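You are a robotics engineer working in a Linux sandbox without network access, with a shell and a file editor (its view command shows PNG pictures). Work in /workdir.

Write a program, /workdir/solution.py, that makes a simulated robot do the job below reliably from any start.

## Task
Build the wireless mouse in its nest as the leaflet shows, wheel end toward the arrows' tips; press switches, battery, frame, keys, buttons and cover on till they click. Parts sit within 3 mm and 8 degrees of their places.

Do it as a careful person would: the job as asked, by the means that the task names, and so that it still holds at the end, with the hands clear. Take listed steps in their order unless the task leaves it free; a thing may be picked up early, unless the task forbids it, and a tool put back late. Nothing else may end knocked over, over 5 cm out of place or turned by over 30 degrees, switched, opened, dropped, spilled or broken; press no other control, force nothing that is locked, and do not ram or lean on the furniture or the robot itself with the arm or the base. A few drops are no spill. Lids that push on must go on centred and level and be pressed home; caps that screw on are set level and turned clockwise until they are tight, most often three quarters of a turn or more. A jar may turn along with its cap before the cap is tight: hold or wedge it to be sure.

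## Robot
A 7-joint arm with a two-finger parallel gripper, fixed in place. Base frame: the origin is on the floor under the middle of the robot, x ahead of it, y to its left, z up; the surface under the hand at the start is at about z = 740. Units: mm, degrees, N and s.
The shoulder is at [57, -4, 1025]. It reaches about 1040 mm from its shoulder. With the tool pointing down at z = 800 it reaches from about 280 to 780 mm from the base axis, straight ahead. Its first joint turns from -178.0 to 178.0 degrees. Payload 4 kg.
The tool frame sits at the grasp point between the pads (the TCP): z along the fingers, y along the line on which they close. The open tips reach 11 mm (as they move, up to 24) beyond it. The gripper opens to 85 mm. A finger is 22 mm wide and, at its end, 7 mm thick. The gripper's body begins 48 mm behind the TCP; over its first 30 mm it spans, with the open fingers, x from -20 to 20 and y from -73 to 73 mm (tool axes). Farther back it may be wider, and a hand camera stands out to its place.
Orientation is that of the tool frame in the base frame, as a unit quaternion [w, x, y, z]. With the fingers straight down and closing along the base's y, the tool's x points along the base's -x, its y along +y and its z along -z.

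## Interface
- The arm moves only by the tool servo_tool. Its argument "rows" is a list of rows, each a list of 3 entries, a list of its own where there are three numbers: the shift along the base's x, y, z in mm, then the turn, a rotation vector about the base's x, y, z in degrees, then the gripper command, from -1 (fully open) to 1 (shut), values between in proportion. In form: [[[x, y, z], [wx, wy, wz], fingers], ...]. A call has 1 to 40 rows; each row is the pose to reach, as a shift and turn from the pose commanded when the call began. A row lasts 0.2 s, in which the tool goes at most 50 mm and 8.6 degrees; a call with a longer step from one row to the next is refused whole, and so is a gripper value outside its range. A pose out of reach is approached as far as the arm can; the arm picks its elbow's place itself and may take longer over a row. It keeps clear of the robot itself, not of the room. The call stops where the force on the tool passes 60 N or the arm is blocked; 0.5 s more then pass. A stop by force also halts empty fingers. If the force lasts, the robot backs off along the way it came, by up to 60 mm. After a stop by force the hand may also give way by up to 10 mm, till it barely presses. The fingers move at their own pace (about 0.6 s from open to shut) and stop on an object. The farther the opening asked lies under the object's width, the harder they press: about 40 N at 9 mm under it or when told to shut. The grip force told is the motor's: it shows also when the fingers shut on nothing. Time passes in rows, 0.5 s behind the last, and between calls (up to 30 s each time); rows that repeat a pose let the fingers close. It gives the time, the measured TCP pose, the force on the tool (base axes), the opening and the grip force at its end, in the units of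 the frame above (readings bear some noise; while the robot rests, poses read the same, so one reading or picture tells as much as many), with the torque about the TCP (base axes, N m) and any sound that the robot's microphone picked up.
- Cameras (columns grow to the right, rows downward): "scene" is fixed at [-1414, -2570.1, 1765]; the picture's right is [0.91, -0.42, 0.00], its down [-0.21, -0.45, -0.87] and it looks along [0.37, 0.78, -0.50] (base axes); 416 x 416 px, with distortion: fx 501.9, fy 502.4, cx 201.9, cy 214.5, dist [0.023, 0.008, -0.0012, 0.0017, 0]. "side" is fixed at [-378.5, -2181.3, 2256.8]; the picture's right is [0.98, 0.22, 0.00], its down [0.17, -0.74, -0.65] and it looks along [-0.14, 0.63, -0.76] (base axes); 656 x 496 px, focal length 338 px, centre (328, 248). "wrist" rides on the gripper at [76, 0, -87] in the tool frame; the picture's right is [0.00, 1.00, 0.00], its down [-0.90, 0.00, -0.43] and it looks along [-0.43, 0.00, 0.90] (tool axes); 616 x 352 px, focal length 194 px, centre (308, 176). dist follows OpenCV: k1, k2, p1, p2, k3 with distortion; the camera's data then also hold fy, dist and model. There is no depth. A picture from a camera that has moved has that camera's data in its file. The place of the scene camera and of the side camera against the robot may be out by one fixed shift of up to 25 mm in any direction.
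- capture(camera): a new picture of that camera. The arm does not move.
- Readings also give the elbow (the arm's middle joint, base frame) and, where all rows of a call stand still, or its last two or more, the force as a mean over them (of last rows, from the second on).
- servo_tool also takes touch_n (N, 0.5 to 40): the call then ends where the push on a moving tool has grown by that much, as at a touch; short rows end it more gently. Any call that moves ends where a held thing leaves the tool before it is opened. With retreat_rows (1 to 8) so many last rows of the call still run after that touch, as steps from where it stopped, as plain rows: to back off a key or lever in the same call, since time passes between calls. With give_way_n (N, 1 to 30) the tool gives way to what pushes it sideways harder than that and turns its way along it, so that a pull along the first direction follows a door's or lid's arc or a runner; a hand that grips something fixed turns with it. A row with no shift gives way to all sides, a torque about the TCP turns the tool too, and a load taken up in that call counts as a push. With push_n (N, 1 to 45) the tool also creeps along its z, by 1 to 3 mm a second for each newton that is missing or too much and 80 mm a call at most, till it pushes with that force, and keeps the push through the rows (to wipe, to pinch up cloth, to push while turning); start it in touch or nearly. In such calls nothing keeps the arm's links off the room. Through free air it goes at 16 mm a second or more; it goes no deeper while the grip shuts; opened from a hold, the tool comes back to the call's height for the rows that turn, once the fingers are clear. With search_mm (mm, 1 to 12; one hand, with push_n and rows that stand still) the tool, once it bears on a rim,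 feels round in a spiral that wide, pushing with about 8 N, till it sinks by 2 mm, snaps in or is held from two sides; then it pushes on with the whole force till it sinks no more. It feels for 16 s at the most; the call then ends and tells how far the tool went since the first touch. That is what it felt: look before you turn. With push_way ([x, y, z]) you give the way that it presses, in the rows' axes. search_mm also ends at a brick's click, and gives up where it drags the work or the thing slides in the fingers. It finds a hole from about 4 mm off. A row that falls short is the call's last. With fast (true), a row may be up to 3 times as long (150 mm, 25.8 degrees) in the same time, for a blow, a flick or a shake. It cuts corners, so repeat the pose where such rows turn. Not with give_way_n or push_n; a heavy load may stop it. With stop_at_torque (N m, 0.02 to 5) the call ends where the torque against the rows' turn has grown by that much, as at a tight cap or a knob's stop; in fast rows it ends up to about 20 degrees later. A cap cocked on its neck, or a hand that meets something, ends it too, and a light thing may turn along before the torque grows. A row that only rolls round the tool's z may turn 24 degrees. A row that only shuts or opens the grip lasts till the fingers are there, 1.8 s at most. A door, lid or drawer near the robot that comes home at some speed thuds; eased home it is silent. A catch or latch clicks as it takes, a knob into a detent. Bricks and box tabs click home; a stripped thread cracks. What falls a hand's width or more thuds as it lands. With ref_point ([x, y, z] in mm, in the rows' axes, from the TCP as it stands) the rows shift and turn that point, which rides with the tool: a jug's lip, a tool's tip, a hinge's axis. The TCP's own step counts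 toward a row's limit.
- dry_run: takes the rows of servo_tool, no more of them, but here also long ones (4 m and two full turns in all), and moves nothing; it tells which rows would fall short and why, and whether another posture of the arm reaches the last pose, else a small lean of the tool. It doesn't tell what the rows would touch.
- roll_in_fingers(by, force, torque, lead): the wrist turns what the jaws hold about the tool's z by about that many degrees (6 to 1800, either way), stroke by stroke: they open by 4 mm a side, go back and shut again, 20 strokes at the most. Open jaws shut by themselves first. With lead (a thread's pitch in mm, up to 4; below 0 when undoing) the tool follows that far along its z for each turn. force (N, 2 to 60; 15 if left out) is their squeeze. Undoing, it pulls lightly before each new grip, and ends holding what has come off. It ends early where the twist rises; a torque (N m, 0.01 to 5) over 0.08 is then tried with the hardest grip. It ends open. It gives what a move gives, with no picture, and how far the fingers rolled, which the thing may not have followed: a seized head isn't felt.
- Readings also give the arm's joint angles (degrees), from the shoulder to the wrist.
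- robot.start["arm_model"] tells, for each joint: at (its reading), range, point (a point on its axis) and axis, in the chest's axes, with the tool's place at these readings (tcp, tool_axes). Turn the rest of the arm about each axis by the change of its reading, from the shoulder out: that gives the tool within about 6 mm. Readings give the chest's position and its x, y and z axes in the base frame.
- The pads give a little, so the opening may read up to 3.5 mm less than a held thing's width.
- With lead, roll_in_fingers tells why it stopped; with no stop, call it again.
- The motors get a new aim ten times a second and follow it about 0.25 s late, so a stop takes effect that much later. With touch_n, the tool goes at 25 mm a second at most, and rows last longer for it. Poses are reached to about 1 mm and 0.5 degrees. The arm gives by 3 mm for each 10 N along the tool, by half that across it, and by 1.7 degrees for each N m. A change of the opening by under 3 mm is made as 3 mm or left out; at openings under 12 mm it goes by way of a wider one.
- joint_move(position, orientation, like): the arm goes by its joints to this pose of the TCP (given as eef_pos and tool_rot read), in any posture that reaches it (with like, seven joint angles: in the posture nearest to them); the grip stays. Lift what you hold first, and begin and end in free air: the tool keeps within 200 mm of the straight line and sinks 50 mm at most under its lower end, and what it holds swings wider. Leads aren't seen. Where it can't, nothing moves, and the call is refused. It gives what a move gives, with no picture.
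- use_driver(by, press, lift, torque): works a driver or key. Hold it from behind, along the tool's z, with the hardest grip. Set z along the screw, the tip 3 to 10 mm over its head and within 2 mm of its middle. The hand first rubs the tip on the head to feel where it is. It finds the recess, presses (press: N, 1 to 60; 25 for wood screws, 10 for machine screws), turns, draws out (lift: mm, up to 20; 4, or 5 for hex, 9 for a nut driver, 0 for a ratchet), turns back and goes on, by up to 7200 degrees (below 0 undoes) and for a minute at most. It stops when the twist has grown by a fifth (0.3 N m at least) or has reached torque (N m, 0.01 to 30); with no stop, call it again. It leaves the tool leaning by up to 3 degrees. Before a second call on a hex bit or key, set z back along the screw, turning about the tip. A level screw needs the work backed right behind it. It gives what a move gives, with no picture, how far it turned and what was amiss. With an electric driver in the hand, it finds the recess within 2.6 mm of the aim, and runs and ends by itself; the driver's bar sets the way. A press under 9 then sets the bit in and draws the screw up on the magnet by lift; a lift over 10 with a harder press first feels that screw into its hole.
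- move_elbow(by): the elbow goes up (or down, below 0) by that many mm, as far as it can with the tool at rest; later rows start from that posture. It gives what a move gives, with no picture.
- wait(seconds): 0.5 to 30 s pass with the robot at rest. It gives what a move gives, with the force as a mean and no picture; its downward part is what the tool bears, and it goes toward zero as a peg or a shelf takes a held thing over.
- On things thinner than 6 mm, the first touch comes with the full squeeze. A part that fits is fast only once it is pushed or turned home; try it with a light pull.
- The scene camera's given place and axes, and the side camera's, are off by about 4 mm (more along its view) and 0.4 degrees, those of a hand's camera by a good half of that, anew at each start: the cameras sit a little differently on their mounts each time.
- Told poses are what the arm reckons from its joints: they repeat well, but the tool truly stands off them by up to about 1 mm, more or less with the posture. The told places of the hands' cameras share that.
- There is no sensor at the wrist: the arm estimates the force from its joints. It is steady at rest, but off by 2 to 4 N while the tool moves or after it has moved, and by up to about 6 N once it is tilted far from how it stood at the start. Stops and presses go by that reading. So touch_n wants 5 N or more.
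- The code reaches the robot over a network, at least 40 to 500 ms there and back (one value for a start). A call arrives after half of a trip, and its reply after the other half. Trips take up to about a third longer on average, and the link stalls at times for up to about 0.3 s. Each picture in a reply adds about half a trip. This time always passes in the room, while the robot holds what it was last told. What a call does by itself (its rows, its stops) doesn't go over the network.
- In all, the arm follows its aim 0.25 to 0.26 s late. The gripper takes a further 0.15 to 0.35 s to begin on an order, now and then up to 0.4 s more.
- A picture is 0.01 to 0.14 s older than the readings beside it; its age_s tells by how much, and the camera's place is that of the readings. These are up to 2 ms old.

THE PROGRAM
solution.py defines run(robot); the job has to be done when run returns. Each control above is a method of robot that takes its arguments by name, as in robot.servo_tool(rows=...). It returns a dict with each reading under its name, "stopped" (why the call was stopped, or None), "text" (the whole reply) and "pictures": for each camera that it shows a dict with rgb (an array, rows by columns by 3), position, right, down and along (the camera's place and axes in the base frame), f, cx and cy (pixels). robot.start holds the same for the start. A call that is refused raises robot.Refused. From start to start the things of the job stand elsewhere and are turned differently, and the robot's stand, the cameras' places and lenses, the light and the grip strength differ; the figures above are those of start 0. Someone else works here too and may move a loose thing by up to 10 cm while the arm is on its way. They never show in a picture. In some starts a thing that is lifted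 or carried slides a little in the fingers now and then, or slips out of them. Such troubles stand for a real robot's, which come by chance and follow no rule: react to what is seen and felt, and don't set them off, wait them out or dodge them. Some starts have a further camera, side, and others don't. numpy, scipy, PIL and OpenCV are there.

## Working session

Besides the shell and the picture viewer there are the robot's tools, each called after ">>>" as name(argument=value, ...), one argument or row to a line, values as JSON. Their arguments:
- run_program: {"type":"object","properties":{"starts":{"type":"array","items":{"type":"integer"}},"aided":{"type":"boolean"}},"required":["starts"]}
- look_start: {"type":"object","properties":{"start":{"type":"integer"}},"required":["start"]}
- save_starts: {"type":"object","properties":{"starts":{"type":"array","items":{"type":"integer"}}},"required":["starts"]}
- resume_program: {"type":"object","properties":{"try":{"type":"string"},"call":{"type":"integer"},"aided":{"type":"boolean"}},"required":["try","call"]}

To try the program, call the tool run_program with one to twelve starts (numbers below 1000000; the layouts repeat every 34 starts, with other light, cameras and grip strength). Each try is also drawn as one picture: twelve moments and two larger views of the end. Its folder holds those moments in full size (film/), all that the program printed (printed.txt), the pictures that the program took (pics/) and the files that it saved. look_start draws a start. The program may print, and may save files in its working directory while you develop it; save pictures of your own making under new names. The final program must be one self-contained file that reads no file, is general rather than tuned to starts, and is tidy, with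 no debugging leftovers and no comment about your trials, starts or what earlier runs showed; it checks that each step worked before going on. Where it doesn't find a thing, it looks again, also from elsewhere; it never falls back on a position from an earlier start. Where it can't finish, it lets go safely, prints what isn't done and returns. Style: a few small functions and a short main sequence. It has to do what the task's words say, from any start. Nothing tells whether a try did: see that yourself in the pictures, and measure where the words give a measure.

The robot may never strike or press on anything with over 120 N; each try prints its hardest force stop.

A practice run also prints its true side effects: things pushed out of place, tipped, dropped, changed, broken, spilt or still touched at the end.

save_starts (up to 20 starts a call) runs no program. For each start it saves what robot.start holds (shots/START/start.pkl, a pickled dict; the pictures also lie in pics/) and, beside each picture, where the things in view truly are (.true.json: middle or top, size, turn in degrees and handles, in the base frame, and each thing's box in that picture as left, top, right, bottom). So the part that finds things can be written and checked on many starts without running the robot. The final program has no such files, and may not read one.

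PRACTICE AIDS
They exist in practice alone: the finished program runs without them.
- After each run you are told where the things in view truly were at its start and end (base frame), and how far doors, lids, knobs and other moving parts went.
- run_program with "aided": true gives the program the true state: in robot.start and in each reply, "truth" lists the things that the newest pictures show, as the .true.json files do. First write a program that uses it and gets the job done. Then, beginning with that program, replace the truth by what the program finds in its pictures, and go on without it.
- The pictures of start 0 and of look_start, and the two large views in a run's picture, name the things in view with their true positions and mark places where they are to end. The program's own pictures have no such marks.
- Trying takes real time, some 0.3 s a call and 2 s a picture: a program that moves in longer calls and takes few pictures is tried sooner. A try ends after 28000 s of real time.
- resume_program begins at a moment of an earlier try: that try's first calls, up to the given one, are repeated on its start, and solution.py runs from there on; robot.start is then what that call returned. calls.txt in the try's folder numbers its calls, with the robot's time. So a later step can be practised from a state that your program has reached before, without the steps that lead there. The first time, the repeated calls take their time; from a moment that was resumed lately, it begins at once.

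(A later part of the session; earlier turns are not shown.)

```bash
cd /workdir && cat src/e_*.py src/f_*.py
```

```text
# ---------------------------------------------------------------- the arm

def told_pose(reading):
    pose = shift(*reading["eef_pos"])
    pose[:3, :3] = Rotation.from_quat(np.roll(reading["tool_rot"], -1)).as_matrix()
    return pose


def told_camera(picture):
    pose = shift(*picture["position"])
    pose[:3, :3] = Rotation.from_matrix(np.stack([picture[k] for k in ("right", "down", "along")], 1)).as_matrix()
    return pose


class Arm:
    """Moves the tool by way of (radius, bearing, height, twist, lean) about the first joint, and takes pictures."""

    def __init__(self, robot):
        self.robot, self.reading = robot, robot.start
        model = robot.start["arm_model"]
        joints = np.array(model["point"]) + robot.start["chest position"]
        self.shoulder = np.r_[joints[0, :2], joints[1, 2]]
        self.span = np.linalg.norm(joints[3] - joints[1]) + np.linalg.norm(joints[5] - joints[3])
        self.hand_length = np.linalg.norm(np.subtract(model["tcp"], model["point"][5]))
        self.aim, self.twist, self.fingers = self.tool, 0.0, -1.0
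        self.mount, self.offsets, self.clicked = MOUNT, [], False
        self.part, self.held = None, None       # what the fingers hold, and its pose in the tool frame

    @property
    def tool(self):
        return told_pose(self.reading)

    @property
    def gap(self):
        return self.reading["finger_gap"]

    def polar(self, pose):
        out = pose[:2, 3] - self.shoulder[:2]
        heading = bearing([-pose[1, 1], pose[0, 1]])
        lean = rotvec(turn(x=180) @ turn(z=-heading) @ pose)
        return np.array([np.linalg.norm(out), bearing(out), pose[2, 3], wrap(heading - bearing(out)), *lean])

    def unpolar(self, radius, angle, z, twist=0.0, *lean):
        return at(*self.shoulder[:2], 0, angle) @ at(radius, 0, z, twist) @ turn(x=180) @ turn(*lean)

    def reaches(self, pose):
        wrist, out = apply(pose, [0, 0, -self.hand_length]) - self.shoulder, pose[:2, 3] - self.shoulder[:2]
        return wrist[:2] @ out > 250 * np.linalg.norm(out) and 290 < np.linalg.norm(wrist) < self.span - 12

    def path(self, poses, pace=45.0):
        """Even steps from the present aim through these poses, each with its twist."""
        here, steps = self.polar(self.aim), []
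        here[3] = self.twist + wrap(here[3] - self.twist)
        for pose in poses:
            there = self.polar(pose)
            if abs(wrap(there[3] - here[3])) < 15:
                there[3] = here[3] + wrap(there[3] - here[3])
            change = there - here
            length = np.linalg.norm([change[0], np.radians(change[1]) * max(here[0], there[0]), change[2]])
            count = int(max(length / pace, np.hypot(change[1] + change[3], np.linalg.norm(change[4:])) / 7.5)) + 1
            steps += [(self.unpolar(*point), point[3]) for point in np.linspace(here, there, count + 1)[1:]]
            here = there
        return steps

    def take_note(self, reading):
        """Keeps a call's reading; tells why the call stopped, if it did."""
        self.reading = reading
        self.clicked |= "snap" in str(reading.get("heard"))
        if reading["stopped"]:
            self.aim = self.tool
        if self.part and ("left the tool" in str(reading["stopped"]) or self.gap < 2):
            self.part = self.held = None
            raise Slip("it slipped out of the fingers")
        return reading["stopped"]

    def servo(self, steps, **options):
        """One call along these steps; tells why it stopped, if it did."""
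        rows = [[(pose - self.aim)[:3, 3].tolist(), rotvec(pose @ inv(self.aim)).tolist(), self.fingers] for pose, _ in steps]
        self.aim, self.twist = steps[-1]
        stopped = self.take_note(self.robot.servo_tool(rows=rows, **options))
        miss = np.r_[(self.tool - self.aim)[:3, 3], rotvec(self.tool @ inv(self.aim))]
        if np.linalg.norm(miss) < 3:
            self.aim = nudged(self.aim, 0.25 * miss)
        if (stopped and not options) or (np.linalg.norm(miss) > 3 and not options.get("touch_n") and len(steps) > 3) or extra(self.reading): log("    servo", list(options.values()), miss[:3], (self.reading["stopped"] or "")[:45], self.reading["wrist_force"], self.gap, extra(self.reading) or "")
        return stopped

    def go(self, *poses, pace=45.0):
        """Moves through free air and comes to rest."""
        for way in (poses, poses[-1:]):
            steps = self.path(way, pace)
            for first in range(0, len(steps), 20):
                some = steps[first:first + 20]
                if self.servo(some + some[-1:] * 2):
                    raise Trouble(self.reading["stopped"])
            if np.linalg.norm((self.tool - poses[-1])[:3, 3]) < 3.5:
                return
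            self.aim = self.tool
        raise Trouble("the arm fell short")

    def feel(self, pose, force, pace=1.0):
        """Moves slowly toward the pose; tells whether it met something on the way."""
        pace = max(pace, np.linalg.norm((pose - self.aim)[:3, 3]) / 36)
        steps = self.path([pose], pace)
        return bool(self.servo(steps + steps[-1:] * 2, touch_n=force))

    def land(self, pose):
        """Comes to rest right on the pose: the joints stick, so it may take a few approaches."""
        for _ in range(5):
            self.go(pose, pace=6)
            if apart(self.tool, pose) < 0.35:
                break
            self.go(raised(pose, 4))

    def open(self, gap):
        self.fingers = float(np.clip(1 - gap / 42.5, -1, 1))
        self.servo([(self.aim, self.twist)] * 3)

    def by_joints(self, pose, like):
        """Goes to the pose in the posture nearest to these joint angles; tells whether there was a way."""
        orientation = np.roll(Rotation.from_matrix(pose[:3, :3]).as_quat(), 1).tolist()
        try:
            reading = self.robot.joint_move(position=pose[:3, 3].tolist(), orientation=orientation, like=like)
        except self.robot.Refused:
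            log("    NOTE joint_move refused")
            return False
        self.aim = told_pose(reading)
        if self.take_note(reading):
            raise Trouble(reading["stopped"])
        return True

    def relax(self):
        """Makes the place where the tool is its aim."""
        self.aim = self.tool
        if not self.reading["stopped"]:
            self.by_joints(self.tool, self.reading["joint angles"])

    def swing(self, pose):
        """Goes to a pose well over the table by the joints, ending with the elbow up and the wrist unrolled."""
        _, angle, _, twist, _, lean, _ = self.polar(pose)
        for _ in range(3):
            if self.by_joints(pose, [angle, 35, 0, 105, 0, 45 - 1.9 * lean, twist]):
                self.twist = twist
                return
            self.go(raised(self.aim, 45))
        self.go(pose)

    def raise_elbow(self):
        if abs(self.reading["joint angles"][2]) > 45 and abs(self.polar(self.aim)[5]) < 20:
            was = self.reading["joint angles"]
            self.take_note(self.robot.move_elbow(by=300))
            log("    elbow", was, self.reading["joint angles"], (self.tool - self.aim)[:3, 3])

    def view(self, picture=None):
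        """A new view. The camera's told pose is finer than the tool's, but has an offset of its own."""
        picture = picture or self.robot.capture(camera="wrist")["pictures"]["wrist"]
        tool = told_camera(picture) @ inv(MOUNT)
        self.offsets.append((tool - self.tool)[:3, 3])
        held = apply(self.held, self.part.shape.corners) if self.part else None
        return View(picture, shift(*-np.median(self.offsets, 0)) @ tool, self.mount, self.gap, held)


# ---------------------------------------------------------------- the bench

CELL = 4
CELLS = np.stack(np.meshgrid(np.arange(-100, 1200, CELL), np.arange(-1000, 1100, CELL), indexing="ij"), -1)
HAND = np.array([(0, 0, 5, 22), (0, 35, -15, 30), (0, -35, -15, 30), (0, 42, -55, 33), (0, -42, -55, 33), (0, 0, -100, 45),
                 (72, 25, -95, 28), (72, -25, -95, 28), (0, 0, -170, 52), (0, 0, -240, 52), (0, 0, -310, 60)], float)


def cell(layer, points):
    """A map's values at these points."""
    index = np.clip(np.rint((points[..., :2] - CELLS[0, 0]) / CELL).astype(int), 0, np.array(layer.shape) - 1)
    return layer[index[..., 0], index[..., 1]]


def room(blocked):
    """How far each cell is from a blocked one."""
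    return CELL * cv2.distanceTransform((~blocked).astype(np.uint8), cv2.DIST_L2, 5)


def large_patches(cells):
    """Those of the cells that lie in a square of them, turned any way, that is wider than the nest."""
    corners = [apply(at(25, 25, 0, angle), level(rect(0, 0, 30, 30), 0))[:, :2] for angle in range(0, 90, 6)]
    squares = [covered((51, 51), [square], 0).astype(np.uint8) for square in corners]
    return np.any([cv2.morphologyEx(cells.astype(np.uint8), cv2.MORPH_OPEN, square) for square in squares], 0)


def spot_nest(view, z):
    """The nest's rough pose, from its two orange arrows on a light plate; None if it doesn't show."""
    red, green, blue = np.moveaxis(view.rgb, -1, 0)
    _, _, stats, middles = cv2.connectedComponentsWithStats(((red > 1.22 * blue) & (red > 1.12 * green) & (red > 90)).astype(np.uint8))
    arrows = view.ground(middles[1:][stats[1:, 4] >= 3], z)
    inside = level(list(itertools.product(np.linspace(-44, 44, 5), np.linspace(-70, 70, 7))), 0)
    around = level([p for p in itertools.product(range(-60, 61, 20), range(-88, 89, 22)) if abs(p[0]) == 60 or abs(p[1]) == 88], 0)
    best, nest = 0.6, None
    for a, b in itertools.permutations(arrows, 2):
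        if abs(np.linalg.norm(b - a) - 82) < 6:
            pose = at(*(a + b) / 2, bearing(b - a)) @ shift(y=-30.7)
            light = view.read(view.thing & (view.rgb.min(2) > 80), apply(pose, inside)).mean()
            merit = light * (1 - view.read(view.thing, apply(pose, around)).mean())
            if merit > best:
                best, nest = merit, pose
    return nest


class Bench:
    """What is known of the table: the nest, where parts were seen, what is bare, and what has been fitted."""

    def __init__(self, arm):
        self.arm, self.table = arm, 740.2
        self.bare = np.zeros(CELLS.shape[:2], bool)
        self.ever_bare = self.bare.copy()
        self.sightings = []     # (middle, size and colour) of things on the mat
        self.left = []          # (part, point) where the hand has put one down or lost one
        self.failed = []        # poses of the tool in which it didn't get hold of a part
        self.fitted = []        # the steps that are done
        self.nest = self.headroom = self.reference = self.edges = None

    def look(self):
        """Takes a picture and brings the map and the sightings up to date."""
        view, points = self.arm.view(), self.points()
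        shown = view.read(view.open, points) & (view.slant(points) < 1.25)
        bare = ~view.read(view.thing, points)
        self.bare[shown] = bare[shown]
        self.ever_bare |= shown & bare
        nest = [] if self.edges is None else [np.r_[self.edges, apply(self.nest, NEST.corners - [0, 0, 10])]]
        view.things = [(middle, signs) for middle, signs in view.blobs(self.table + 6, nest) if kinds(signs)]
        crowded = cv2.dilate((view.thing | ~view.open).astype(np.uint8), np.ones((9, 9))) > 0
        self.sightings = [(middle, signs) for middle, signs in self.sightings if view.read(crowded, middle)
                          and all(np.linalg.norm(middle - new) > 15 for new, _ in view.things)] + view.things
        return view

    def points(self):
        return np.dstack([CELLS, np.full(self.bare.shape, self.table)])

    def find_nest(self, first):
        """Finds the nest in the picture of the start, or else from high over the table."""
        arm = self.arm
        self.nest = spot_nest(arm.view(arm.robot.start["pictures"]["wrist"]), self.table + 10) if first else None
        arm.go(raised(arm.aim, max(0, self.table + 150 - arm.aim[2, 3]))) if not first else None
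        arm.swing(arm.unpolar(430, 0, self.table + 300))
        for radius, angle in itertools.product((520, 600), (0, 45, -45, 22, -22)):
            if self.nest is None:
                arm.go(arm.unpolar(radius, angle, self.table + 300))
                self.nest = spot_nest(arm.view(), self.table + 10)
        if self.nest is None:
            raise Trouble("the nest wasn't found")

    def survey(self, turned=0):
        """Looks the table over in three arcs, and learns where tall things stand."""
        arm = self.arm
        radius, angle = arm.polar(self.nest)[:2]
        arcs = ((360, 12, (-51, -17, 17, 51)), (490, 12, (50, 25, 0, -25, -50)),
                (np.clip(radius + 50, 580, 660), 22, (-42, -21, 0, 21, 42)))
        for reach, lean, angles in arcs:
            for side in angles:
                self.travel(arm.unpolar(reach, angle + side + turned, self.table + 210, 0, 0, lean, 0))
                self.look()
        behind = apply(inv(self.nest), self.points())[..., 1] > -100
        self.headroom = room(large_patches(binary_fill_holes(~self.ever_bare & behind)))

    def calibrate(self):
        """Finds how the camera sits on the tool, and the nest's exact pose, from views all round the nest."""
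        arm, views = self.arm, []
        for heading, back, height in ((0, 50, 55), (90, 25, 80), (90, 70, 48), (180, 50, 55), (260, 25, 80), (260, 55, 48)):
            self.travel(self.nest @ turn(z=heading) @ hand(-back, 0, height, 0))
            views.append(arm.view())

        def scene(values):
            mount = MOUNT @ shift(*values[6:9]) @ turn(*values[9:])
            return [(view, view.tool @ mount, shape, pose, ()) for view in views
                    for shape, pose in ((NEST, nudged(self.nest, values)), (view.fingers, view.tool))]

        values, score = align(scene, [20, 20, 0.3, 0.01, 0.01, 20, 5, 5, 8, 1, 1, 1], (12, 9, 7, 5, 3, 2, 1.5, 1.25, 1.25))
        if score < 0.5:
            raise Trouble("the camera couldn't be calibrated on the nest")
        arm.mount, self.nest = MOUNT @ shift(*values[6:9]) @ turn(*values[9:]), nudged(self.nest, values)
        self.table = self.nest[2, 3] - 10
        log("calib", values, score, self.nest[:3, 3])

    def clear(self, pose):
        """Whether the hand, in this pose, is clear of the leaflets, which lean away from the robot."""
        balls = apply(pose, HAND[:, :3])
        lean = 0.6 * (balls[:, 2:] - self.table) * self.nest[:3, 1]
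        return self.headroom is None or np.all(cell(self.headroom, balls - lean) > HAND[:, 3] + 4)

    def allows(self, pose):
        """Whether the hand can come down to this pose."""
        return all(self.arm.reaches(p) and self.clear(p) for p in (pose, raised(pose, 40)))

    def travel(self, goal):
        """Moves to the goal over the things on the table, and round the leaflet if need be."""
        arm = self.arm
        arm.raise_elbow()
        below = tip_depth(arm.gap) + (12 if arm.part else 0)
        height = max(self.table + 48 + below, min(arm.aim[2, 3], goal[2, 3]))
        start, end = (raised(pose, max(0, height - pose[2, 3])) for pose in (arm.aim, goal))
        for back in (0, 40, 80, 140, 220):
            drawn = [shift(*-back * self.nest[:3, 1]) @ pose for pose in (start, end)]
            drawn = [new if arm.reaches(new) else old for new, old in zip(drawn, (start, end))]
            poses = [start, *drawn, end, goal] if back else [start, end, goal]
            if all(self.clear(pose) for pose, _ in arm.path(poses, 25)[:-1] if apart(pose, start) > 5 < apart(pose, end)):
                return arm.go(*poses, pace=32 if arm.part else 45)
        raise Trouble("there is no clear way")

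    def overview(self):
        """Two views of the whole nest, always from the same places."""
        self.arm.open(85)
        return [self.travel(self.nest @ hand(-44, y, 56, 0)) or self.look() for y in (-55, 20)]

    def remember(self, views):
        """Keeps what the nest looks like now, and where the edges of the things in it run."""
        self.reference, self.edges = views, np.vstack([apply(pose, shape.points) for shape, pose in self.bodies()])

    def on_nest(self, points):
        return (abs(apply(inv(self.nest), points))[..., :2] < [50, 76]).all(-1)

    def bodies(self, nest=None):
        """The shapes and poses of the nest and of what is fitted in it."""
        nest = self.nest if nest is None else nest
        return [(NEST, nest)] + [(step.part.shape, nest @ step.place) for step in self.fitted]


def kinds(signs):
    return [part for part in PARTS if part.resembles(signs)]
```

```bash
cd /workdir && cat src/g_*.py
```

```text
# ---------------------------------------------------------------- finding loose parts

def overlook(bench, point, slant=0):
    """A close view from above a point of the table, or from one side with this slant."""
    outward = bearing(point - bench.arm.shoulder)
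    for lean, twist, side in itertools.product((0, 12, -12, 25, -25, 38, 50), (0, 30, -30, 60, -60), SIDES):
        tool = hand(0, 0, 0, outward + twist, lean)
        eye = at(*point[:2], bench.table + 160, outward + twist) @ shift(-160 * np.tan(np.radians(lean - 8)), 160 * side * slant)
        tool = shift(*(eye - tool @ MOUNT)[:3, 3]) @ tool
        tool = raised(tool, max(0, bench.table + 62 - tool[2, 3]))
        if bench.allows(tool):
            bench.arm.open(85) if bench.arm.gap < 40 else None
            bench.travel(tool)
            return bench.look()
    raise Trouble("it can't be looked at")


def silhouette(view, part, pose, margin):
    return covered(view.thing.shape, [view.project(apply(pose, part.shape.corners))], margin)


def shows_colour(view, part, pose):
    """Whether a brightly coloured part's own colour shows where it would be in this pose."""
    v, u = np.nonzero(silhouette(view, part, pose, 0) & view.open)
    return part.signs[0, 3, 1] < 1 or len(u) > 9 and part.resembles(view.signs(u, v, pose[2, 3] + 6))


def stands_alone(view, part, pose):
    """Whether the part, in this pose, makes up most of a blob, or is on its stand."""
    outline = silhouette(view, part, pose, 0) & view.open
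    _, labels = cv2.connectedComponents((view.thing & view.open).astype(np.uint8))
    blob = np.isin(labels, labels[outline & view.thing])
    return part.on_stand or (outline & blob).sum() > 0.45 * (outline | blob).sum()


def examine(bench, part, point, lost=False):
    """Looks closely for the part about a point of the table; gives its pose and the view, or None.

    It is sought at the blobs that resemble it, then at the point and, if it was lost there, wherever something new lies.
    A second view is taken if the first leaves a doubt, or if the part may have fallen over.
    """
    views, point = [view := overlook(bench, point)], np.r_[point[:2], bench.table]
    blobs = [middle for middle, signs in view.things if part.resembles(signs) and np.linalg.norm(middle - point) < 50 + 60 * lost]
    places = [("blob", around(np.r_[middle[:2], bench.table], 14)) for middle in sorted(blobs, key=lambda m: np.linalg.norm(m - point))]
    places = places or [("point", around(point, 14))]
    if lost:
        points = around(point, 90)
        places.append(("new", points[cell(bench.ever_bare, points) & view.read(view.thing, points + [0, 0, 3])]))
    disturbed = part.rests[1:] and any(kind is part and np.linalg.norm(point - left) < 110 for kind, left in bench.left)
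    for reason, points in places:
        if not len(points):
            continue
        pose, score = search(part, part.rests[:1], [view], points)
        if score < 0.42 or disturbed or not shows_colour(view, part, pose):
            views = views if views[1:] else [view, overlook(bench, point, 0.55)]
            rests = [rest for rest in part.rests if disturbed or upright(rest) or not part.large]
            pose, score = search(part, rests, views, points)
        twin = {LEFT: RIGHT, RIGHT: LEFT}.get(part)
        rival = search(twin, twin.rests[:1], views, points)[1] - 0.1 * (not upright(pose)) if twin else 0
        least = max(rival, 0.31 if reason == "blob" or part.large else 0.38)
        coloured = any(shows_colour(each, part, pose) for each in views)
        alone = any(stands_alone(each, part, pose) for each in views)
        log("  examine", part.name, reason, len(views), score, coloured, alone, pose[:3, 3], bearing(pose[:, 1]) - 90, pose[2, 2], truth(part, pose))
        if score > least and coloured and (alone or reason != "point") and not bench.on_nest(pose[:3, 3]):
            view.others = view.thing & ~silhouette(view, part, pose, 3)
            return right_way_round(bench, part, pose, view) if part.spot else pose, view
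    return None


def changes(bench, view, before):
    """A mask of the largest patch in which the nest looks other than before."""
    pixels = np.indices(view.size).T.reshape(-1, 2)
    points = view.ground(pixels, bench.nest[2, 3] + 4).reshape(*view.thing.shape, 3)
    old, near = before.read(before.colour, points), np.ones((3, 3))
    change = np.maximum(view.colour - 1.08 * cv2.dilate(old, near), 0.92 * cv2.erode(old, near) - view.colour).max(2)
    dazzled = np.minimum(view.rgb, before.read(before.rgb, points)).min(2) > 205
    changed = (change > 0.06) & ~dazzled & bench.on_nest(points)
    changed = cv2.morphologyEx(changed.astype(np.uint8), cv2.MORPH_OPEN, np.ones((2, 2)))
    _, labels = cv2.connectedComponents(cv2.dilate(changed, np.ones((9, 9))))
    return (changed > 0) & (labels == np.bincount(labels[changed > 0], minlength=1).argmax())


def examine_nest(bench, part):
    """Looks for the part where the nest has changed since the last step; gives its pose and a view, or None."""
    views = bench.overview()
    masks = [changes(bench, view, before) for view, before in zip(views, bench.reference)]
    log("  changed", [mask.sum() for mask in masks])
    if min(mask.sum() for mask in masks) < 50:
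        return None
    rays = np.array([[view.ground(np.argwhere(mask)[:, ::-1], bench.nest[2, 3] + z).mean(0) for z in range(3, 50)]
                     for view, mask in zip(views, masks)])
    middle = rays[:, np.linalg.norm(rays[0] - rays[1], axis=1).argmin()].mean(0)
    feet = np.unique(np.maximum(middle[2] - np.arange(0, 8 + part.size[2], 2.5), bench.nest[2, 3]))
    points = np.vstack([around(np.r_[middle[:2], z], 2 + part.size.max() / 4) for z in feet])
    for view, mask in zip(views, masks):
        view.open &= cv2.dilate(mask.astype(np.uint8), np.ones((int(part.size.max() / 2) + 3,) * 2)) > 0
        view.others = np.zeros_like(mask)
    rests = [part.resting(turn(*tilt) @ rest) for rest in part.rests for tilt in ((), (20,), (-20,), (0, 20), (0, -20))]
    pose, score = search(part, rests, views, points, ANYHOW)
    outlines = np.array([silhouette(view, part, pose, 0) & view.open for view in views])
    overlap = (outlines & masks).sum() / (outlines | masks).sum()
    log("  on nest", score, overlap, apply(inv(bench.nest), middle), apply(inv(bench.nest) @ pose, part.middle), bearing(pose[:, 1]) - 90, pose[2, :3], truth(part, pose))
    return (pose, views[0]) if score > 0.3 and overlap > 0.35 else None


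def finds(bench, part, near):
    """Looks for a loose part where it was left, then from the nest outward; surveys the table again if need be."""
    if near is not None:
        yield examine(bench, part, near, lost=True)
    for turned in (6, -6, None):
        tried = []
        while points := [middle for middle, signs in bench.sightings if part.resembles(signs)
                         and all(np.linalg.norm(middle - old) > 20 for old in tried)]:
            tried.append(min(points, key=lambda point: np.linalg.norm(point - bench.nest[:3, 3])))
            yield examine(bench, part, tried[-1])
        if turned is not None:
            log("  NOTE survey")
            bench.survey(turned)
    for point in [point for kind, point in bench.left if kind is part][::-1]:
        yield examine(bench, part, point, lost=True)


def locate(bench, part, near):
    """A loose part's pose and a view of it; one that the hand has failed at again and again comes last."""
    doubtful = []
    for pose, view in filter(None, finds(bench, part, near)):
        if sum(apart(pose, tool) < 15 + part.size.max() / 2 for tool in bench.failed) < 3:
            return pose, view
        doubtful.append((pose, view))
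    if not doubtful:
        raise Missing(f"no {part.name} is to be seen")
    del bench.failed[:-2]
    return doubtful[-1]


def whiteness(view, part, pose):
    """How much the middle of the part's top stands out white."""
    points = np.array([[(x, s * part.spot[0], part.size[2] + 0.2) for s in (-1, 0, 1)] for x in np.linspace(-1, 1, 5)])
    if (view.camera - pose)[:3, 3] @ pose[:3, 2] < part.size[2] + 10:
        return 0
    pale = cv2.remap(view.colour.min(2), view.project(apply(pose, points)).astype(np.float32), None, cv2.INTER_LINEAR)
    return np.mean(pale[:, 1] - pale[:, ::2].max(1))


def right_way_round(bench, part, pose, view):
    """Finds the face of a box that has the white spot, from the sides too; if none shows it, it is underneath."""
    ways = [pose @ shift(*part.middle) @ turn(*angles) @ shift(*-part.middle) for angles in [(), *part.spot[1]]]
    white = np.array([whiteness(view, part, way) for way in ways])
    for k in np.argsort(-white):
        tools = [hand(*apply(pose, part.middle)[:2], bench.table + 55, bearing(ways[k][:3, 2]) + off) for off in (0, 40, -40)]
        tool = next(filter(bench.allows, tools), None)
        if white.max() < 0.15 and abs(ways[k][2, 2]) < 0.5 and tool is not None:
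            bench.travel(tool)
            view = bench.look()
            white[k] = whiteness(view, part, fit(part.shape, ways[k], [view], ON_TABLE)[0])
    log("  white", white)
    return ways[np.argmax(white + [0.15 * (way[2, 2] < -0.5) for way in ways])]


# ---------------------------------------------------------------- taking parts and putting them down

TIPPED, ROLLED = 68, 80     # the greatest leans at which the hand puts a small and a large part down


class Grasp:
    """A hold on a part that lies in this pose: the fingers come to it askew by some degrees, open by some play."""

    def __init__(self, part, pose, hold, skew=0, play=12):
        self.part, self.pose, self.hold, self.skew, self.play = part, pose, hold, skew, play
        self.gap = min(85, hold[1] + play + min(24, part.size.max()) * np.sin(np.radians(abs(skew))))

    def tool(self, pose):
        return nudged(pose @ self.hold[0], [0, 0, 0, 0, 0, self.skew]) @ shift(z=-tip_depth(self.hold[1]))

    def crowding(self, bench, view):
        """How many points of the fingers would come down on other things, and of the mouse would be in their way."""
        tool, tip = self.tool(self.pose), tip_depth(self.gap)
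        soles = apply(tool, [(x, s * (self.gap / 2 + out), tip - back) for x in (-11, -5, 0, 5, 11)
                             for s in SIDES for out, back in ((1, 0), (4, 0), (8, 0), (8, 8), (14, 11))])
        low = soles[:, 2] < bench.table + 12
        soles[:, 2] = bench.table + 3
        x, y, z = apply(inv(tool), bench.edges).T
        swept = (abs(x) < 11) & (abs(y) > self.hold[1] / 2) & (abs(y) < self.gap / 2 + np.where(z < tip - 8, 15, 7.5))
        return view.read(view.others, soles)[low].sum() + 10 * np.sum(swept & (z < tip_depth(self.hold[1]))) ** 0.5

    def effort(self, bench, view):
        tool = self.tool(self.pose)
        _, _, _, twist, _, lean, _ = bench.arm.polar(tool)
        tried = sum(np.linalg.norm((tool - old)[:3] * [12, 12, 12, 1]) < 4 for old in bench.failed)
        return 5 * self.crowding(bench, view) + 40 * tried + 2 * abs(self.skew) + abs(lean) / 3 + abs(twist) / 30 - self.play


def easiest(bench, view, part, pose, holds, skews=(0,)):
    """The easiest way to take a part by one of these holds, or None if the arm can take none."""
    grasps = [Grasp(part, pose, hold, skew, play) for hold in holds for skew in skews for play in (12, 8, 5)]
    best = min((grasp for grasp in grasps if bench.allows(grasp.tool(pose))), key=lambda grasp: grasp.effort(bench, view), default=None)
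    if best: log("  grasp skew", best.skew, "play", best.play, "crowd", best.crowding(bench, view), bench.arm.polar(best.tool(pose))[[0, 3, 5]], best.hold[1])
    return best


def take(bench, grasp, above):
    """Looks at the part once more from just over it, then grips and lifts it."""
    if not grasp:
        raise Trouble("it is out of reach")
    arm, part, pose, width = bench.arm, grasp.part, grasp.pose, grasp.hold[1]
    bench.failed.append(grasp.tool(pose))
    arm.open(grasp.gap)
    bench.travel(raised(grasp.tool(pose), 26))
    view = bench.look()
    seen, score = fit(part.shape, pose, [view], ON_TABLE)
    if score < 0.35 or apart(seen, pose) > 3:
        raise Trouble("it has been moved")
    pose, _ = fit(part.shape, pose, [above, view], [3, 3, 0.5, 0.01, 0.01, 8], reaches=(2, 1.5, 1.25))
    goal = grasp.tool(pose)
    arm.feel(goal, 7, pace=3)
    if arm.tool[2, 3] - goal[2, 3] > 1.6:
        raise Trouble("the fingers met something")
    arm.open(0)
    miss = (inv(arm.tool) @ goal)[:3, 3]
    log("  grip t", arm.reading["clock"], arm.gap, width, miss, "hover", score, (seen - pose)[:3, 3])
    if not width - 4 < arm.gap < width + 2.5:
        raise Trouble("the fingers missed it")
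    bench.failed.pop()
    bench.sightings = [(middle, signs) for middle, signs in bench.sightings if np.linalg.norm((middle - pose[:3, 3])[:2]) > 16]
    arm.part, arm.held = part, shift(miss[0], 0, miss[2] + tip_depth(width)) @ inv(grasp.hold[0])
    arm.go(raised(goal, 22), pace=8)


def look_at_held(bench):
    """A view, with the held part's pose in the fingers brought up to date; it must not have slid far."""
    arm, view = bench.arm, bench.look()
    pose = view.tool @ arm.held
    seen, score = fit(arm.part.shape, pose, [view], [2, 0.3, 0.1, 0.3, 0.3, 2], axes=view.tool)
    tilted, other = max((fit(arm.part.shape, view.tool @ shift(z=21) @ turn(y=12 * s) @ shift(z=-20) @ arm.held, [view],
                             [3, 0.3, 3, 0.3, 8, 2], axes=view.tool) for s in SIDES), key=lambda found: found[1])
    new = inv(view.tool) @ seen
    b = inv(view.tool) @ tilted, other
    log("  held", (new - arm.held)[:3, 3], rotvec(new @ inv(arm.held)), score, "slid", (b[0] - arm.held)[:3, 3], rotvec(b[0] @ inv(arm.held))[1], b[1], truth(arm.part, seen))
    if score < 0.3 or apart(seen, pose) > 2.2 or (other > score + 0.2 and np.linalg.norm(rotvec(inv(seen) @ tilted)) > 7):
        raise Trouble("it has slid in the fingers")
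    arm.held = new
    return view


def let_go(arm, gap):
    arm.part = arm.held = None
    arm.open(gap)


def free_spot(bench, lean):
    """The tool's pose for putting the held part down with this lean, where the table is bare under the whole hand,
    and the point at which the part will come to rest.
    """
    arm, part, space = bench.arm, bench.arm.part, room(~bench.bare)
    spots = bench.points()[::4, ::4][(space > part.size.max() / 2 + 26)[::4, ::4] & (bench.headroom > 130)[::4, ::4]]
    spots = spots[abs(np.linalg.norm(spots[:, :2] - arm.shoulder[:2], axis=1) - 505) < 165]
    spots = spots[np.argsort(np.linalg.norm(spots - (arm.aim + bench.nest)[:3, 3] / 2, axis=1))]
    for twists in ((0, 25, -25), (55, -55, 85, -85)):
        for spot, twist in itertools.product(spots, twists):
            heading = bearing(spot - arm.shoulder) + twist
            tool = hand(0, 0, 0, heading, lean)
            corners = apply(tool @ arm.held, part.shape.corners)
            fall = apply(turn(z=heading), [-0.3 * np.ptp(corners[:, 2]) * (lean > TIPPED), 0, 0])
            tool = shift(*spot - fall - np.r_[corners.mean(0)[:2], corners[:, 2].min()]) @ tool
            balls = apply(tool, HAND[:, :3])
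            if (bench.allows(tool) and bench.allows(raised(tool, 65)) and (lean <= TIPPED or bench.allows(tool @ shift(z=-45)))
                    and np.all((cell(space, balls) > HAND[:, 3]) | (balls[:, 2] - HAND[:, 3] > bench.table + 22))):
                log("  spot", spot, twist, lean)
                return tool, spot
    raise Trouble("there is no free spot to put it")


def set_down(bench, lean):
    """Puts the held part on a free spot, with the fingers leaning that much, and notes where it is."""
    arm, (tool, spot) = bench.arm, free_spot(bench, lean)
    radius, angle = arm.polar(tool)[:2]
    upright_over, leaning_over = arm.unpolar(min(radius - 30, 640), angle, bench.table + 130), raised(tool, 105)
    if lean > 25:
        bench.travel(upright_over)
        arm.swing(leaning_over)
    bench.travel(raised(tool, 25))
    arm.feel(raised(tool, 4), 5, pace=4) or arm.feel(raised(tool, -4), 5)
    bench.left.append((arm.part, spot))
    let_go(arm, arm.gap + 12)
    arm.go(arm.aim @ shift(z=-45) if lean > TIPPED else raised(arm.aim, 15), pace=8)
    if lean > 25:
        arm.go(raised(arm.aim, (leaning_over - arm.aim)[2, 3]))
        arm.swing(upright_over)


# ---------------------------------------------------------------- standing parts up, and fetching them into reach

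def turned_holds(part, holds):
    """These holds, on every side of the part that looks the same."""
    return [(turn(z=angle) @ tips, width) for tips, width in holds for angle in part.turns]


def tipping_holds(part, pose, table):
    """Holds with the pads' corners by which a lying part is tipped over, so that its top comes up."""
    lean = -12 if part is KEY else 0
    corners = apply(pose, part.shape.corners)
    for axis, side in itertools.product((0, 1), SIDES):
        way = side * np.cross(pose[:3, axis], [0, 0, 1])
        if abs(pose[2, axis]) < 0.2 and way @ pose[:3, 2] > -0.1:
            face = corners[abs(part.shape.corners - part.middle)[:, axis] > part.size[axis] / 2 - 0.3].mean(0)
            for cover in np.arange(4, 0, -0.25):
                corner = np.r_[(face - cover * way)[:2], max(face[2] - cover, table + 0.7 - 21.4 * np.sin(np.radians(lean)))]
                tips = hand(*corner, bearing(way), lean) @ shift(x=10.7)
                if apply(hand(0, 0, 0, 0, TIPPED) @ shift(x=10.7) @ inv(tips), corners)[:, 2].min() < -1.8:
                    break
            yield inv(pose) @ tips, part.size[axis]


def rolling_holds(part, pose, table):
    """Holds by its sides by which a large part that is upside down is rolled over its lower end."""
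    heading = bearing(np.copysign(1, pose[2, 1]) * pose[:3, 1])
    tips, width = next(hold for hold in (part.hold, *part.others) if abs(hold[0][0, 1]) > 0.9 and hold[1] > 20)
    for lean, along in itertools.product((-30, -24), (5, -3, 13)):
        yield inv(pose) @ at(*(pose @ tips)[:2, 3], table + 1.5, heading) @ hand(along, 0, 0, 0, lean) @ shift(x=-10.7), width


def moving_holds(part, pose):
    """Holds for moving a part as it lies, with the fingers leaning more and more."""
    if pose[2, 2] > 0.85:
        holds = turned_holds(part, [*part.others, part.hold])[::max(1, len(part.turns) // 4)]
    else:
        middle, heights = apply(pose, part.middle), apply(pose, part.shape.corners)[:, 2]
        holds = [(inv(pose) @ hand(*middle[:2], z, bearing(pose[:3, axis]) + 90), part.size[axis])
                 for z in (max(heights.min() + 0.8, middle[2] - 5), heights.max() - 3.8 if part.spot else middle[2] - 1.5)
                 for axis in range(3) if abs(pose[2, axis]) < 0.5 and part.size[axis] < 70]
    for (tips, width), flip, lean in itertools.product(holds, (0, 180), range(-30, 61, 10)):
        corner = np.copysign(10.7, lean)
        for along in (-corner * (1 - abs(lean) / 40) + off for off in ([0] if lean else [0, 7, -7])):
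            yield tips @ turn(z=flip) @ shift(x=along) @ turn(y=lean) @ shift(x=corner), width


def pick_up(bench, part, hold, near=None):
    """Finds a part, stands it up or fetches it if need be, and takes it by this hold."""
    arm = bench.arm
    for _ in range(5):
        pose, view = locate(bench, part, near)
        roll = pose[2, 2] < -0.7 and part.large
        holds = turned_holds(part, [hold]) if upright(pose) else (rolling_holds if roll else tipping_holds)(part, pose, bench.table)
        grasp = direct = easiest(bench, view, part, pose, holds)
        if not direct or direct.crowding(bench, view):
            fetch = easiest(bench, view, part, pose, moving_holds(part, pose), (0, 12, -12, 24, -24))
            if fetch and (not direct or fetch.crowding(bench, view) < direct.crowding(bench, view)):
                grasp = fetch
        if not grasp:
            bench.failed += [pose] * 3
        take(bench, grasp, view)
        if grasp is direct and upright(pose):
            arm.held = arm.held @ grasp.hold[0] @ inv(hold[0])
            return look_at_held(bench)
        rise = np.degrees(np.arccos(np.clip(pose[2, 2], -1, 1))) if grasp is direct else 0
        set_down(bench, min(ROLLED if roll else TIPPED, arm.polar(grasp.tool(pose))[5] + rise))
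        near = bench.left[-1][1]
    raise Trouble("it couldn't be brought into a position to take it")
```

```bash
cd /workdir && cat src/h_*.py src/dev.py; cat ld.py rl.py ed.py s.py o.sh
```

```text
# ---------------------------------------------------------------- fitting parts

class Step:
    """A part's place in the mouse.

    entry: how high over its place it may meet its guides; lodged: how high over it it is surely in them.
    press: where the shut finger tips press it home.
    """

    def __init__(self, part, place, entry, lodged, press=None, hold=None, play=4.0):
        self.part, self.place, self.entry, self.lodged = part, shift(*place), entry, lodged
        self.press, self.hold, self.play = press, hold or part.hold, play


STEPS = [
    Step(BOTTOM, (0, 0, 0), 10, 2.5, play=10),
    Step(LENS, (0, -3.5, 2.4), 3, 1.2),
    Step(BOARD, (0, 15.55, 7.8), 10.5, 2),
    Step(SWITCH, (-0.3, 10.9, 9.4), 3, 3.3, hand(4.5, 0, 6.5, 0), grip(3, 0, 3, 0, 12.6), play=3),
    *(Step(SWITCH, (s * 16.45, 32.8, 9.4), 3, 1.8, hand(s * 6.5, 0, 6.5, 0), play=3) for s in SIDES),
    Step(WHEEL, (0, 33.5, 16.3), 14, 1.4),
    *(Step(WEIGHT, (x, -36.6, 2.4), 5, 2.5) for x in (-14, 0, 14)),
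    Step(BATTERY, (0, -21.7, 2.4), 5, 2.8, hand(0, 2, 12.2, 90)),
    Step(FRAME, (0, 0, 7.7), 23, 2.8, hand(0, 5, 15, 90), play=10),
    *(Step(KEY, (0, y, 19.9), 4, 2.2, hand(0, -5, 15.1, 90)) for y in (13.3, 2)),
    Step(LEFT, (-17.05, 23.8, 19.5), 10, 5.2, hand(-2, 8, 10.3, 0)),
    Step(RIGHT, (17.05, 23.8, 19.5), 10, 5.2, hand(2, 8, 10.3, 0)),
    Step(COVER, (0, -30.9, 19.5), 5, 3.5, hand(0, 5, 16.3, 0), play=10),
]


def mouse_pose(bench, *views):
    """The pose of the nest with all that is fitted in it, as these views show it."""
    arm = bench.arm
    held = [(arm.part.shape, views[0].tool @ arm.held)] if arm.part else []

    def scene(values):
        bodies = bench.bodies(nudged(bench.nest, values))
        return [(view, view.camera, *body, bodies + held) for view in views for body in bodies if body[0] is not BOTTOM.shape]

    values, score = align(scene, [0.5, 0.5, 0.01, 0.01, 0.01, 0.4], (2.5, 2, 1.5, 1.25))
    log("  base", (inv(bench.nest) @ nudged(bench.nest, values))[:3, 3], values[5], score)
    return nudged(bench.nest, values)


def insert(bench, step):
    """Sets the held part into its guides, feeling for them if it lands on a rim."""
    arm = bench.arm
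    for _ in range(2):
        bench.travel(raised(bench.nest @ step.place @ inv(arm.held), max(step.entry, 10) + 14))
        seat = mouse_pose(bench, look_at_held(bench)) @ step.place
        goal = seat @ inv(arm.held)
        if step.part is COVER:
            arm.go(*(seat @ shift(0, -2.5, z) @ inv(arm.held) for z in (20, step.entry + 1.5)), pace=8)
        arm.land(raised(goal, step.entry + 1.5))
        arm.clicked = False
        arm.feel(raised(goal, -4), 6)
        log("  DEPTH", (inv(seat) @ arm.tool @ arm.held)[:3, 3])
        if (arm.tool - goal)[2, 3] > step.lodged:
            arm.servo([(arm.aim, arm.twist)] * 2, push_n=8, search_mm=3)
            arm.relax()
            log("  NOTE SEARCH", (inv(seat) @ arm.tool @ arm.held)[:3, 3], arm.reading["stopped"])
        if arm.clicked or (arm.tool - goal)[2, 3] <= step.lodged:
            let_go(arm, step.hold[1] + step.play)
            return arm.go(raised(arm.aim, 24), pace=6)
        arm.go(raised(arm.aim, step.entry + 4), pace=6)
    raise Trouble("it won't go into its place")


def press(arm, tips):
    """Presses with the shut fingers, up to three times, till there is a click."""
    tool = tips @ shift(z=-tip_depth(0))
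    arm.open(0)
    for force in (32, 32, 38):
        arm.go(raised(tool, max(25, (arm.aim - tool)[2, 3])), raised(tool, 7))
        arm.feel(raised(tool, -6), 6)
        top = (arm.tool - tool)[2, 3]
        arm.feel(raised(arm.aim, -30), force)
        height = (arm.tool - tool)[2, 3]
        log("  TOP", top, (arm.tool - tool)[:3, 3], "CLICK" if arm.clicked else "NOCLICK")
        arm.go(raised(tool, 25), pace=8)
        if arm.clicked:
            return
    if abs(height) > 0.7:
        raise Trouble("it doesn't click")


def check_seated(bench, step):
    """Makes sure that the part lies in its place, and presses it home if it has to click; gives the last views."""
    views = bench.overview()
    seat = mouse_pose(bench, *views) @ step.place
    pose, score = fit(step.part.shape, seat, views, [3, 3, 2, 0.01, 0.01, 8], bench.bodies())
    log("  SEAT", (inv(seat) @ pose)[:3, 3], rotvec(inv(seat) @ pose)[2], score, truth(step.part, pose))
    if bench.arm.clicked:
        return views
    if score < 0.25 or apart(pose, seat) > 3 or abs(rotvec(inv(seat) @ pose)[2]) > 8:
        raise Trouble("it isn't in its place")
    if step.press is None:
        return views
    press(bench.arm, seat @ step.press)
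    views = bench.overview()
    pose, score = fit(step.part.shape, seat, views, [3, 3, 2, 0.01, 0.01, 8], bench.bodies())
    log("  HOME", (inv(seat) @ pose)[:3, 3], rotvec(inv(seat) @ pose)[2], score, truth(step.part, pose))
    return views


def withdraw(bench):
    """Opens the hand, and takes it up and out of a steep lean."""
    arm = bench.arm
    let_go(arm, min(85, arm.gap + 8))
    arm.go(raised(arm.aim, 25), pace=8)
    if arm.polar(arm.aim)[5] > 40:
        radius, angle = arm.polar(arm.aim)[:2]
        arm.go(raised(arm.aim, max(0, bench.table + 130 - arm.aim[2, 3])))
        arm.swing(arm.unpolar(min(radius - 30, 620), angle, bench.table + 130))


def recover(bench, part):
    """After a mishap: sees to it that the part is on the table, and gives the point about which it should be."""
    arm = bench.arm
    if arm.part:
        arm.go(raised(arm.aim, 20), pace=8)
    else:
        bench.left.append((part, np.r_[arm.tool[:2, 3], bench.table]))
        withdraw(bench)
        if not (found := examine_nest(bench, part)):
            return bench.left[-1][1]
        pose, view = found
        take(bench, easiest(bench, view, part, pose, moving_holds(part, pose), range(-45, 46, 15)), view)
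    set_down(bench, np.clip(arm.polar(arm.aim)[5], -30, TIPPED))
    return bench.left[-1][1]


def install(bench, step):
    """Takes a part and fits it, over again if something goes wrong."""
    log("==", step.part.name, "call", REC.n)
    bench.failed = []
    for attempt in range(10):
        try:
            pick_up(bench, step.part, step.hold, recover(bench, step.part) if attempt else None)
            sabotage(bench, step)
            insert(bench, step)
            views = check_seated(bench, step)
            bench.fitted.append(step)
            return bench.remember(views)
        except Trouble as trouble:
            log("  TROUBLE", REC.n, trouble, "t", bench.arm.reading["clock"], "in nest", (inv(bench.nest) @ bench.arm.tool)[:3, 3])
            reason = trouble
    raise Missing(f"the {step.part.name} couldn't be fitted: {reason}")


def prepare(bench):
    """Finds the nest and the parts, and calibrates the hand camera."""
    for turned in (0, 6, -6):
        try:
            bench.find_nest(first=not turned)
            bench.survey(turned)
            bench.calibrate()
            return bench.remember(bench.overview())
        except Trouble as trouble:
            log("  TROUBLE", REC.n, trouble)
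            reason = trouble
    raise Missing(reason)


def park(bench):
    """Puts down what the hand still holds, and takes it well clear of everything."""
    arm = bench.arm
    with contextlib.suppress(Trouble):
        if arm.part:
            recover(bench, arm.part)
    with contextlib.suppress(Trouble):
        withdraw(bench)
        arm.go(raised(arm.aim, 30))
        bench.travel(arm.unpolar(430, arm.polar(arm.aim)[1], bench.table + 250))


def build(bench, first=0):
    try:
        if not first:
            prepare(bench)
        for k, step in enumerate(STEPS):
            if k >= first and k < LAST:
                checkpoint(bench, k)
                install(bench, step)
        print("The mouse is built.")
    except Missing as reason:
        log("GAVE UP", reason)
        print(f"Stopped: {reason}. Not fitted:", ", ".join(step.part.name for step in STEPS[len(bench.fitted):]))
    park(bench)


def run(robot):
    build(Bench(Arm(robot)))


# ---- development wrapper
import pickle as _pk, builtins as _b, traceback as _tb
_out = None
def log(*x):
    global _out
    if _out is None: _out = open('out.txt', 'w')
    _out.write(' '.join(str(np.round(v, 2)) if isinstance(v, (float, np.ndarray, np.floating)) else str(v) for v in x) + '\n'); _out.flush()
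np.set_printoptions(suppress=True, precision=2, linewidth=200)
RESUME = None
LAST = 99
DROP = {}
def sabotage(bench, step):
    k = STEPS.index(step); arm = bench.arm
    if DROP.get(k):
        DROP[k] -= 1
        rng = np.random.default_rng(int(arm.reading['clock'] * 10))
        goal = bench.nest @ shift(rng.uniform(-28, 28), rng.uniform(-50, 50), 42 + rng.uniform(0, 10)) @ turn(z=rng.uniform(-60, 60)) @ inv(arm.held)
        bench.travel(goal); let_go(arm, arm.gap + 15); arm.servo([(arm.aim, arm.twist)] * 3)
        raise Slip('DROPPED')
class Rec:
    def __init__(s, r):
        s._r = r; s.start = r.start; s.Refused = r.Refused; s.n = 0; s.f = open('rec.pkl', 'wb'); s.truth = r.start.get('truth')
        _pk.dump(('start', {}, s.start), s.f)
    def __getattr__(s, name):
        def call(**kw):
            out = getattr(s._r, name)(**kw); s.n += 1
            if out.get('truth') is not None: s.truth = out['truth']
            _pk.dump((name, kw, out), s.f); s.f.flush()
            return out
        return call
def checkpoint(bench, k):
    a = {n: v for n, v in vars(bench.arm).items() if n != 'robot'}
    b = {n: v for n, v in vars(bench).items() if n != 'arm'}
    b['fitted'] = None; b['left'] = [(p.name, l) for p, l in bench.left]
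    b['reference'] = [{n: (v.astype(np.float16) if n in ('rgb', 'colour') else v) for n, v in vars(r).items() if n in ('rgb', 'colour', 'focal', 'centre', 'size', 'tool', 'camera')} for r in bench.reference]
    _pk.dump((k, a, b), open('ck_%d.pkl' % REC.n, 'wb'))
def resumed():
    k, a, b = _pk.load(open('/workdir/runs/%s/ck_%d.pkl' % RESUME, 'rb'))
    REC.n = RESUME[1]
    for _ in range(REC.n): _pk.dump(('skip', {}, {}), REC.f)
    arm = Arm.__new__(Arm); vars(arm).update(a); arm.robot = REC; arm.clicked = False
    bench = Bench(arm); vars(bench).update(b)
    bench.fitted = STEPS[:k]
    if isinstance(b['reference'], list):
        bench.reference = [View.__new__(View) for _ in range(2)]
        for r, o in zip(bench.reference, b['reference']): vars(r).update(o); r.rgb = r.rgb.astype(np.float32); r.colour = r.colour.astype(np.float32)
    else: bench.remember(bench.overview())
    bench.left = [l for l in bench.left if isinstance(l, tuple)]; bench.left = [(PARTS[[p.name for p in PARTS].index(n)], l) for n, l in bench.left]
    log('####'); build(bench, k)
_run = run
def run(robot):
    global REC
    REC = Rec(robot)
    try: resumed() if RESUME else _run(REC)
    except (Exception, SystemExit): log(_tb.format_exc()); print(_tb.format_exc()[-150:])
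_NM={'bottom':'mouse bottom','lens':'sensor lens','board':'mouse board','switch':'micro switch','wheel':'scroll wheel','weight':'brass weight','battery':'battery pack','frame':'mouse frame','key':'speed key','left button':'left mouse button','right button':'right mouse button','cover':'palm cover'}
def truth(part, pose):
    c = apply(pose, (part.shape.corners.min(0) + part.shape.corners.max(0)) / 2)
    T = [t for t in (REC.truth or []) if t['name'] == _NM[part.name]]
    if not T: return 'T-'
    t = min(T, key=lambda t: np.linalg.norm(c - t['centre']))
    return 'T%s y%.0f t%s z%s' % (np.round(c - t['centre'], 1), wrap(bearing(pose[:, 1]) - 90 - t['yaw']), t['tilt'], t['foot_top_z'])
def extra(r):
    known = ('stopped', 'text', 'clock', 'eef_pos', 'tool_rot', 'wrist_force', 'moment', 'finger_gap', 'grasp_force', 'joint angles', 'elbow', "joints allow a turn about the tool's z of", 'chest position', 'chest axes', 'truth', 'pictures')
    return [(k, v) for k, v in r.items() if k not in known and not k.startswith(('stopped in', 'mean force', 'stops so'))] + [l for l in r['text'].split('\n') if l.split(':')[0] not in r]
from rl import *
import sys
for _f in sorted(glob.glob('/workdir/src/[a-k]_*.py')): exec(compile(open(_f).read(),_f,'exec'))
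def told(p):
    T=shift(*p['position']); U,_,V=np.linalg.svd(np.stack([p['right'],p['down'],p['along']],1)); T[:3,:3]=U@V; return T
def reading_pose(r):
    w, x, y, z = r['tool_rot']
    T = shift(*r['eef_pos']); T[:3, :3] = Rotation.from_quat([x, y, z, w]).as_matrix(); return T
def views(P,mount=None):
    off=np.median([(told(p)@inv(MOUNT))[:3,3]-p['last']['eef_pos'] for p in P],0)
    return [View(p,shift(*-off)@told(p)@inv(MOUNT),MOUNT if mount is None else mount,p['last']['finger_gap']) for p in P]
def show(view,bodies,c,span,n=400,gamma=.8,gain=1.1,occl=()):
    eye=view.camera[:3,3]; c=np.array(c,float); a=c-eye; D=np.linalg.norm(a); a/=D
    r=view.camera[:3,0]; r=r-a*(r@a); r/=np.linalg.norm(r); d=np.cross(a,r)
    g=(np.arange(n)-n/2+.5)*span/n
    uv=view.project(c+g[None,:,None]*r+g[:,None,None]*d).astype(np.float32)
    im=np.ascontiguousarray((np.clip(gain*(np.clip(cv2.remap(view.rgb,uv,None,cv2.INTER_LANCZOS4),0,255)/255.)**gamma,0,1)*255).astype(np.uint8)[...,::-1])
    for k,(s,T) in enumerate(bodies):
        try: pts=view.match(s,T,[b for j,b in enumerate(bodies) if j!=k]+list(occl),1)[0]
        except Trouble: continue
        X=apply(T,pts)-eye
        for u,v in np.c_[X@r,X@d]/(X@a)[:,None]*D*n/span+n/2:
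            if 0<=u<n-1 and 0<=v<n-1: im[int(v):int(v)+2,int(u):int(u)+1]=[(255,0,255),(0,255,255),(255,255,0),(0,0,255)][k%4]
    return im
class Done(BaseException): pass
class Replay:
    """feeds recorded replies back; stops at call `upto` or at the first mismatch"""
    Refused=type('Refused',(Exception,),{})
    def __init__(s,d,upto=10**9): s.L=load(d); s.start=s.L[0][2]; s.n=0; s.upto=upto; s.truth=s.start.get('truth')
    def __getattr__(s,name):
        def call(**kw):
            if s.n+1>=len(s.L) or s.n>=s.upto or s.L[s.n+1][0]!=name: raise Done(f'{s.n} {name}')
            s.n+=1; out=s.L[s.n][2]
            if out.get('truth') is not None: s.truth=out['truth']
            return out
        return call
_d=open('/workdir/src/dev.py').read(); exec(_d[_d.index('_NM='):])
def log(*x): print(*(np.round(v,2) if isinstance(v,(float,np.ndarray,np.floating)) else v for v in x))
def ck(d,n):
    k,a,b=pickle.load(open(f'runs/{d}/ck_{n}.pkl','rb'))
    b['fitted']=STEPS[:k]
    return k,a,b
def cks(d): return sorted(int(f.split('_')[-1][:-4]) for f in glob.glob(f'runs/{d}/ck_*.pkl'))
def allviews(d):
    P=pics(d); k,a,b=ck(d,cks(d)[-1]); V=views(P,a['mount'])
    for v,p in zip(V,P): v.truth=p['truth']; v.call=p['call']; v.gap=p['last']['finger_gap']
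    return {v.call:v for v in V}
def someviews(d,lo,hi):
    P=[p for p in pics(d) if lo<=p['call']<=hi]; k,a,b=ck(d,cks(d)[-1]); off=np.median(a['offsets'],0); out={}
    for p in P:
        v=View(p,shift(*-off)@told(p)@inv(MOUNT),a['mount'],p['last']['finger_gap']); v.truth=p['truth']; v.call=p['call']; v.gap=p['last']['finger_gap']; out[v.call]=v
    return out
def iterviews(d,pred=lambda p:True):
    k,a,b=ck(d,cks(d)[-1]); off=np.median(a['offsets'],0); last=None
    with open(f'runs/{d}/rec.pkl','rb') as f:
        i=-1
        while True:
            try: n,kw,r=pickle.load(f)
            except EOFError: return
            i+=1
            if 'eef_pos' in r: last=r
            if n=='capture' and last:
                p=dict(r['pictures']['wrist']); p['call']=i; p['gap']=last['finger_gap']
                if pred(p):
                    v=View(p,shift(*-off)@told(p)@inv(MOUNT),a['mount'],last['finger_gap']); v.truth=r.get('truth'); v.call=i; v.gap=last['finger_gap']; yield v
import pickle,glob,numpy as np,cv2
np.set_printoptions(suppress=True,precision=2,linewidth=190)
def load(d):
    out=[]
    with open(f'runs/{d}/rec.pkl','rb') as f:
        while True:
            try: out.append(pickle.load(f))
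            except EOFError: return out
def pics(d):
    out=[]; last=None
    for i,(n,kw,r) in enumerate(load(d)):
        if 'eef_pos' in r: last=r
        if n=='capture':
            p=dict(r['pictures']['wrist']); p['truth']=r.get('truth'); p['last']=last; p['call']=i; out.append(p)
    return out
def grid(ims,nc):
    h=max(i.shape[0] for i in ims); w=max(i.shape[1] for i in ims)
    ims=[cv2.copyMakeBorder(np.ascontiguousarray(i),0,h-i.shape[0],0,w-i.shape[1],cv2.BORDER_CONSTANT) for i in ims]
    while len(ims)%nc: ims.append(np.zeros_like(ims[0]))
    return np.vstack([np.hstack(ims[i:i+nc]) for i in range(0,len(ims),nc)])
def sub(f,a,b):
    f='/workdir/src/'+f; s=open(f).read(); assert s.count(a)==1,(f,s.count(a),a); open(f,'w').write(s.replace(a,b))
def between(f,a,b,new):
    f='/workdir/src/'+f; s=open(f).read(); i=s.index(a); j=s.index(b,i) if b else len(s); open(f,'w').write(s[:i]+new+s[j:])
import glob,sys,re,numpy as np
ds=sorted(glob.glob('runs/*')); n=sys.argv[1] if len(sys.argv)>1 else ds[-1][5:8]
for d in ds:
    if not d.startswith('runs/'+n): continue
    L=open(d+'/out.txt').read().split('\n'); cur=''; print('#',d)
    for i,l in enumerate(L):
        if l.startswith('=='): cur=l[3:]
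        bad='TROUBLE' in l or 'NOCLICK' in l or 'Error' in l or 'Trouble:' in l or 'NOTE' in l or ('servo' in l and 'snap' not in l)
        m=re.match(r'  (held|SEAT) \[([^\]]*)\]',l)
        if m and np.abs(np.array(m.group(2).split(),float)[:2]).max()>1.6: bad=True
        t=re.search(r'T\[([^\]]*)\] y\S+ t(\d+)',l)
        if l.startswith('  held') and t and np.abs(np.array(t.group(1).split(),float)).max()>2.8: bad=True
        if 'GAVE UP' in l: bad=True
        if 'examine' in l and (' new ' in l[:30] or ' point ' in l[:30] or re.search(r'\d (0\.[0-3]\d*) ',l[:40]) or 'False' in l): bad=True
        if 'elbow' in l and len(sys.argv)>2: bad=True
        if 'grasp' in l and not ('skew 0 play 12 crowd 0.0' in l): bad=True
        if bad: print('  ',cur,'|',l.strip().replace('np.float64','')[:170])
    print('   last:',cur)
#!/bin/bash
# o.sh [from-pattern] : the last run's log
cd /workdir; cat $(ls -d runs/* | tail -1)/out.txt | awk "/${1:-.}/{p=1} p" | sed 's/np.float64//g; s/np.int64//g; s/stopped in row/row/; s/: the force on the tool chang[a-z ]*/ touch/' | cut -c1-220
```

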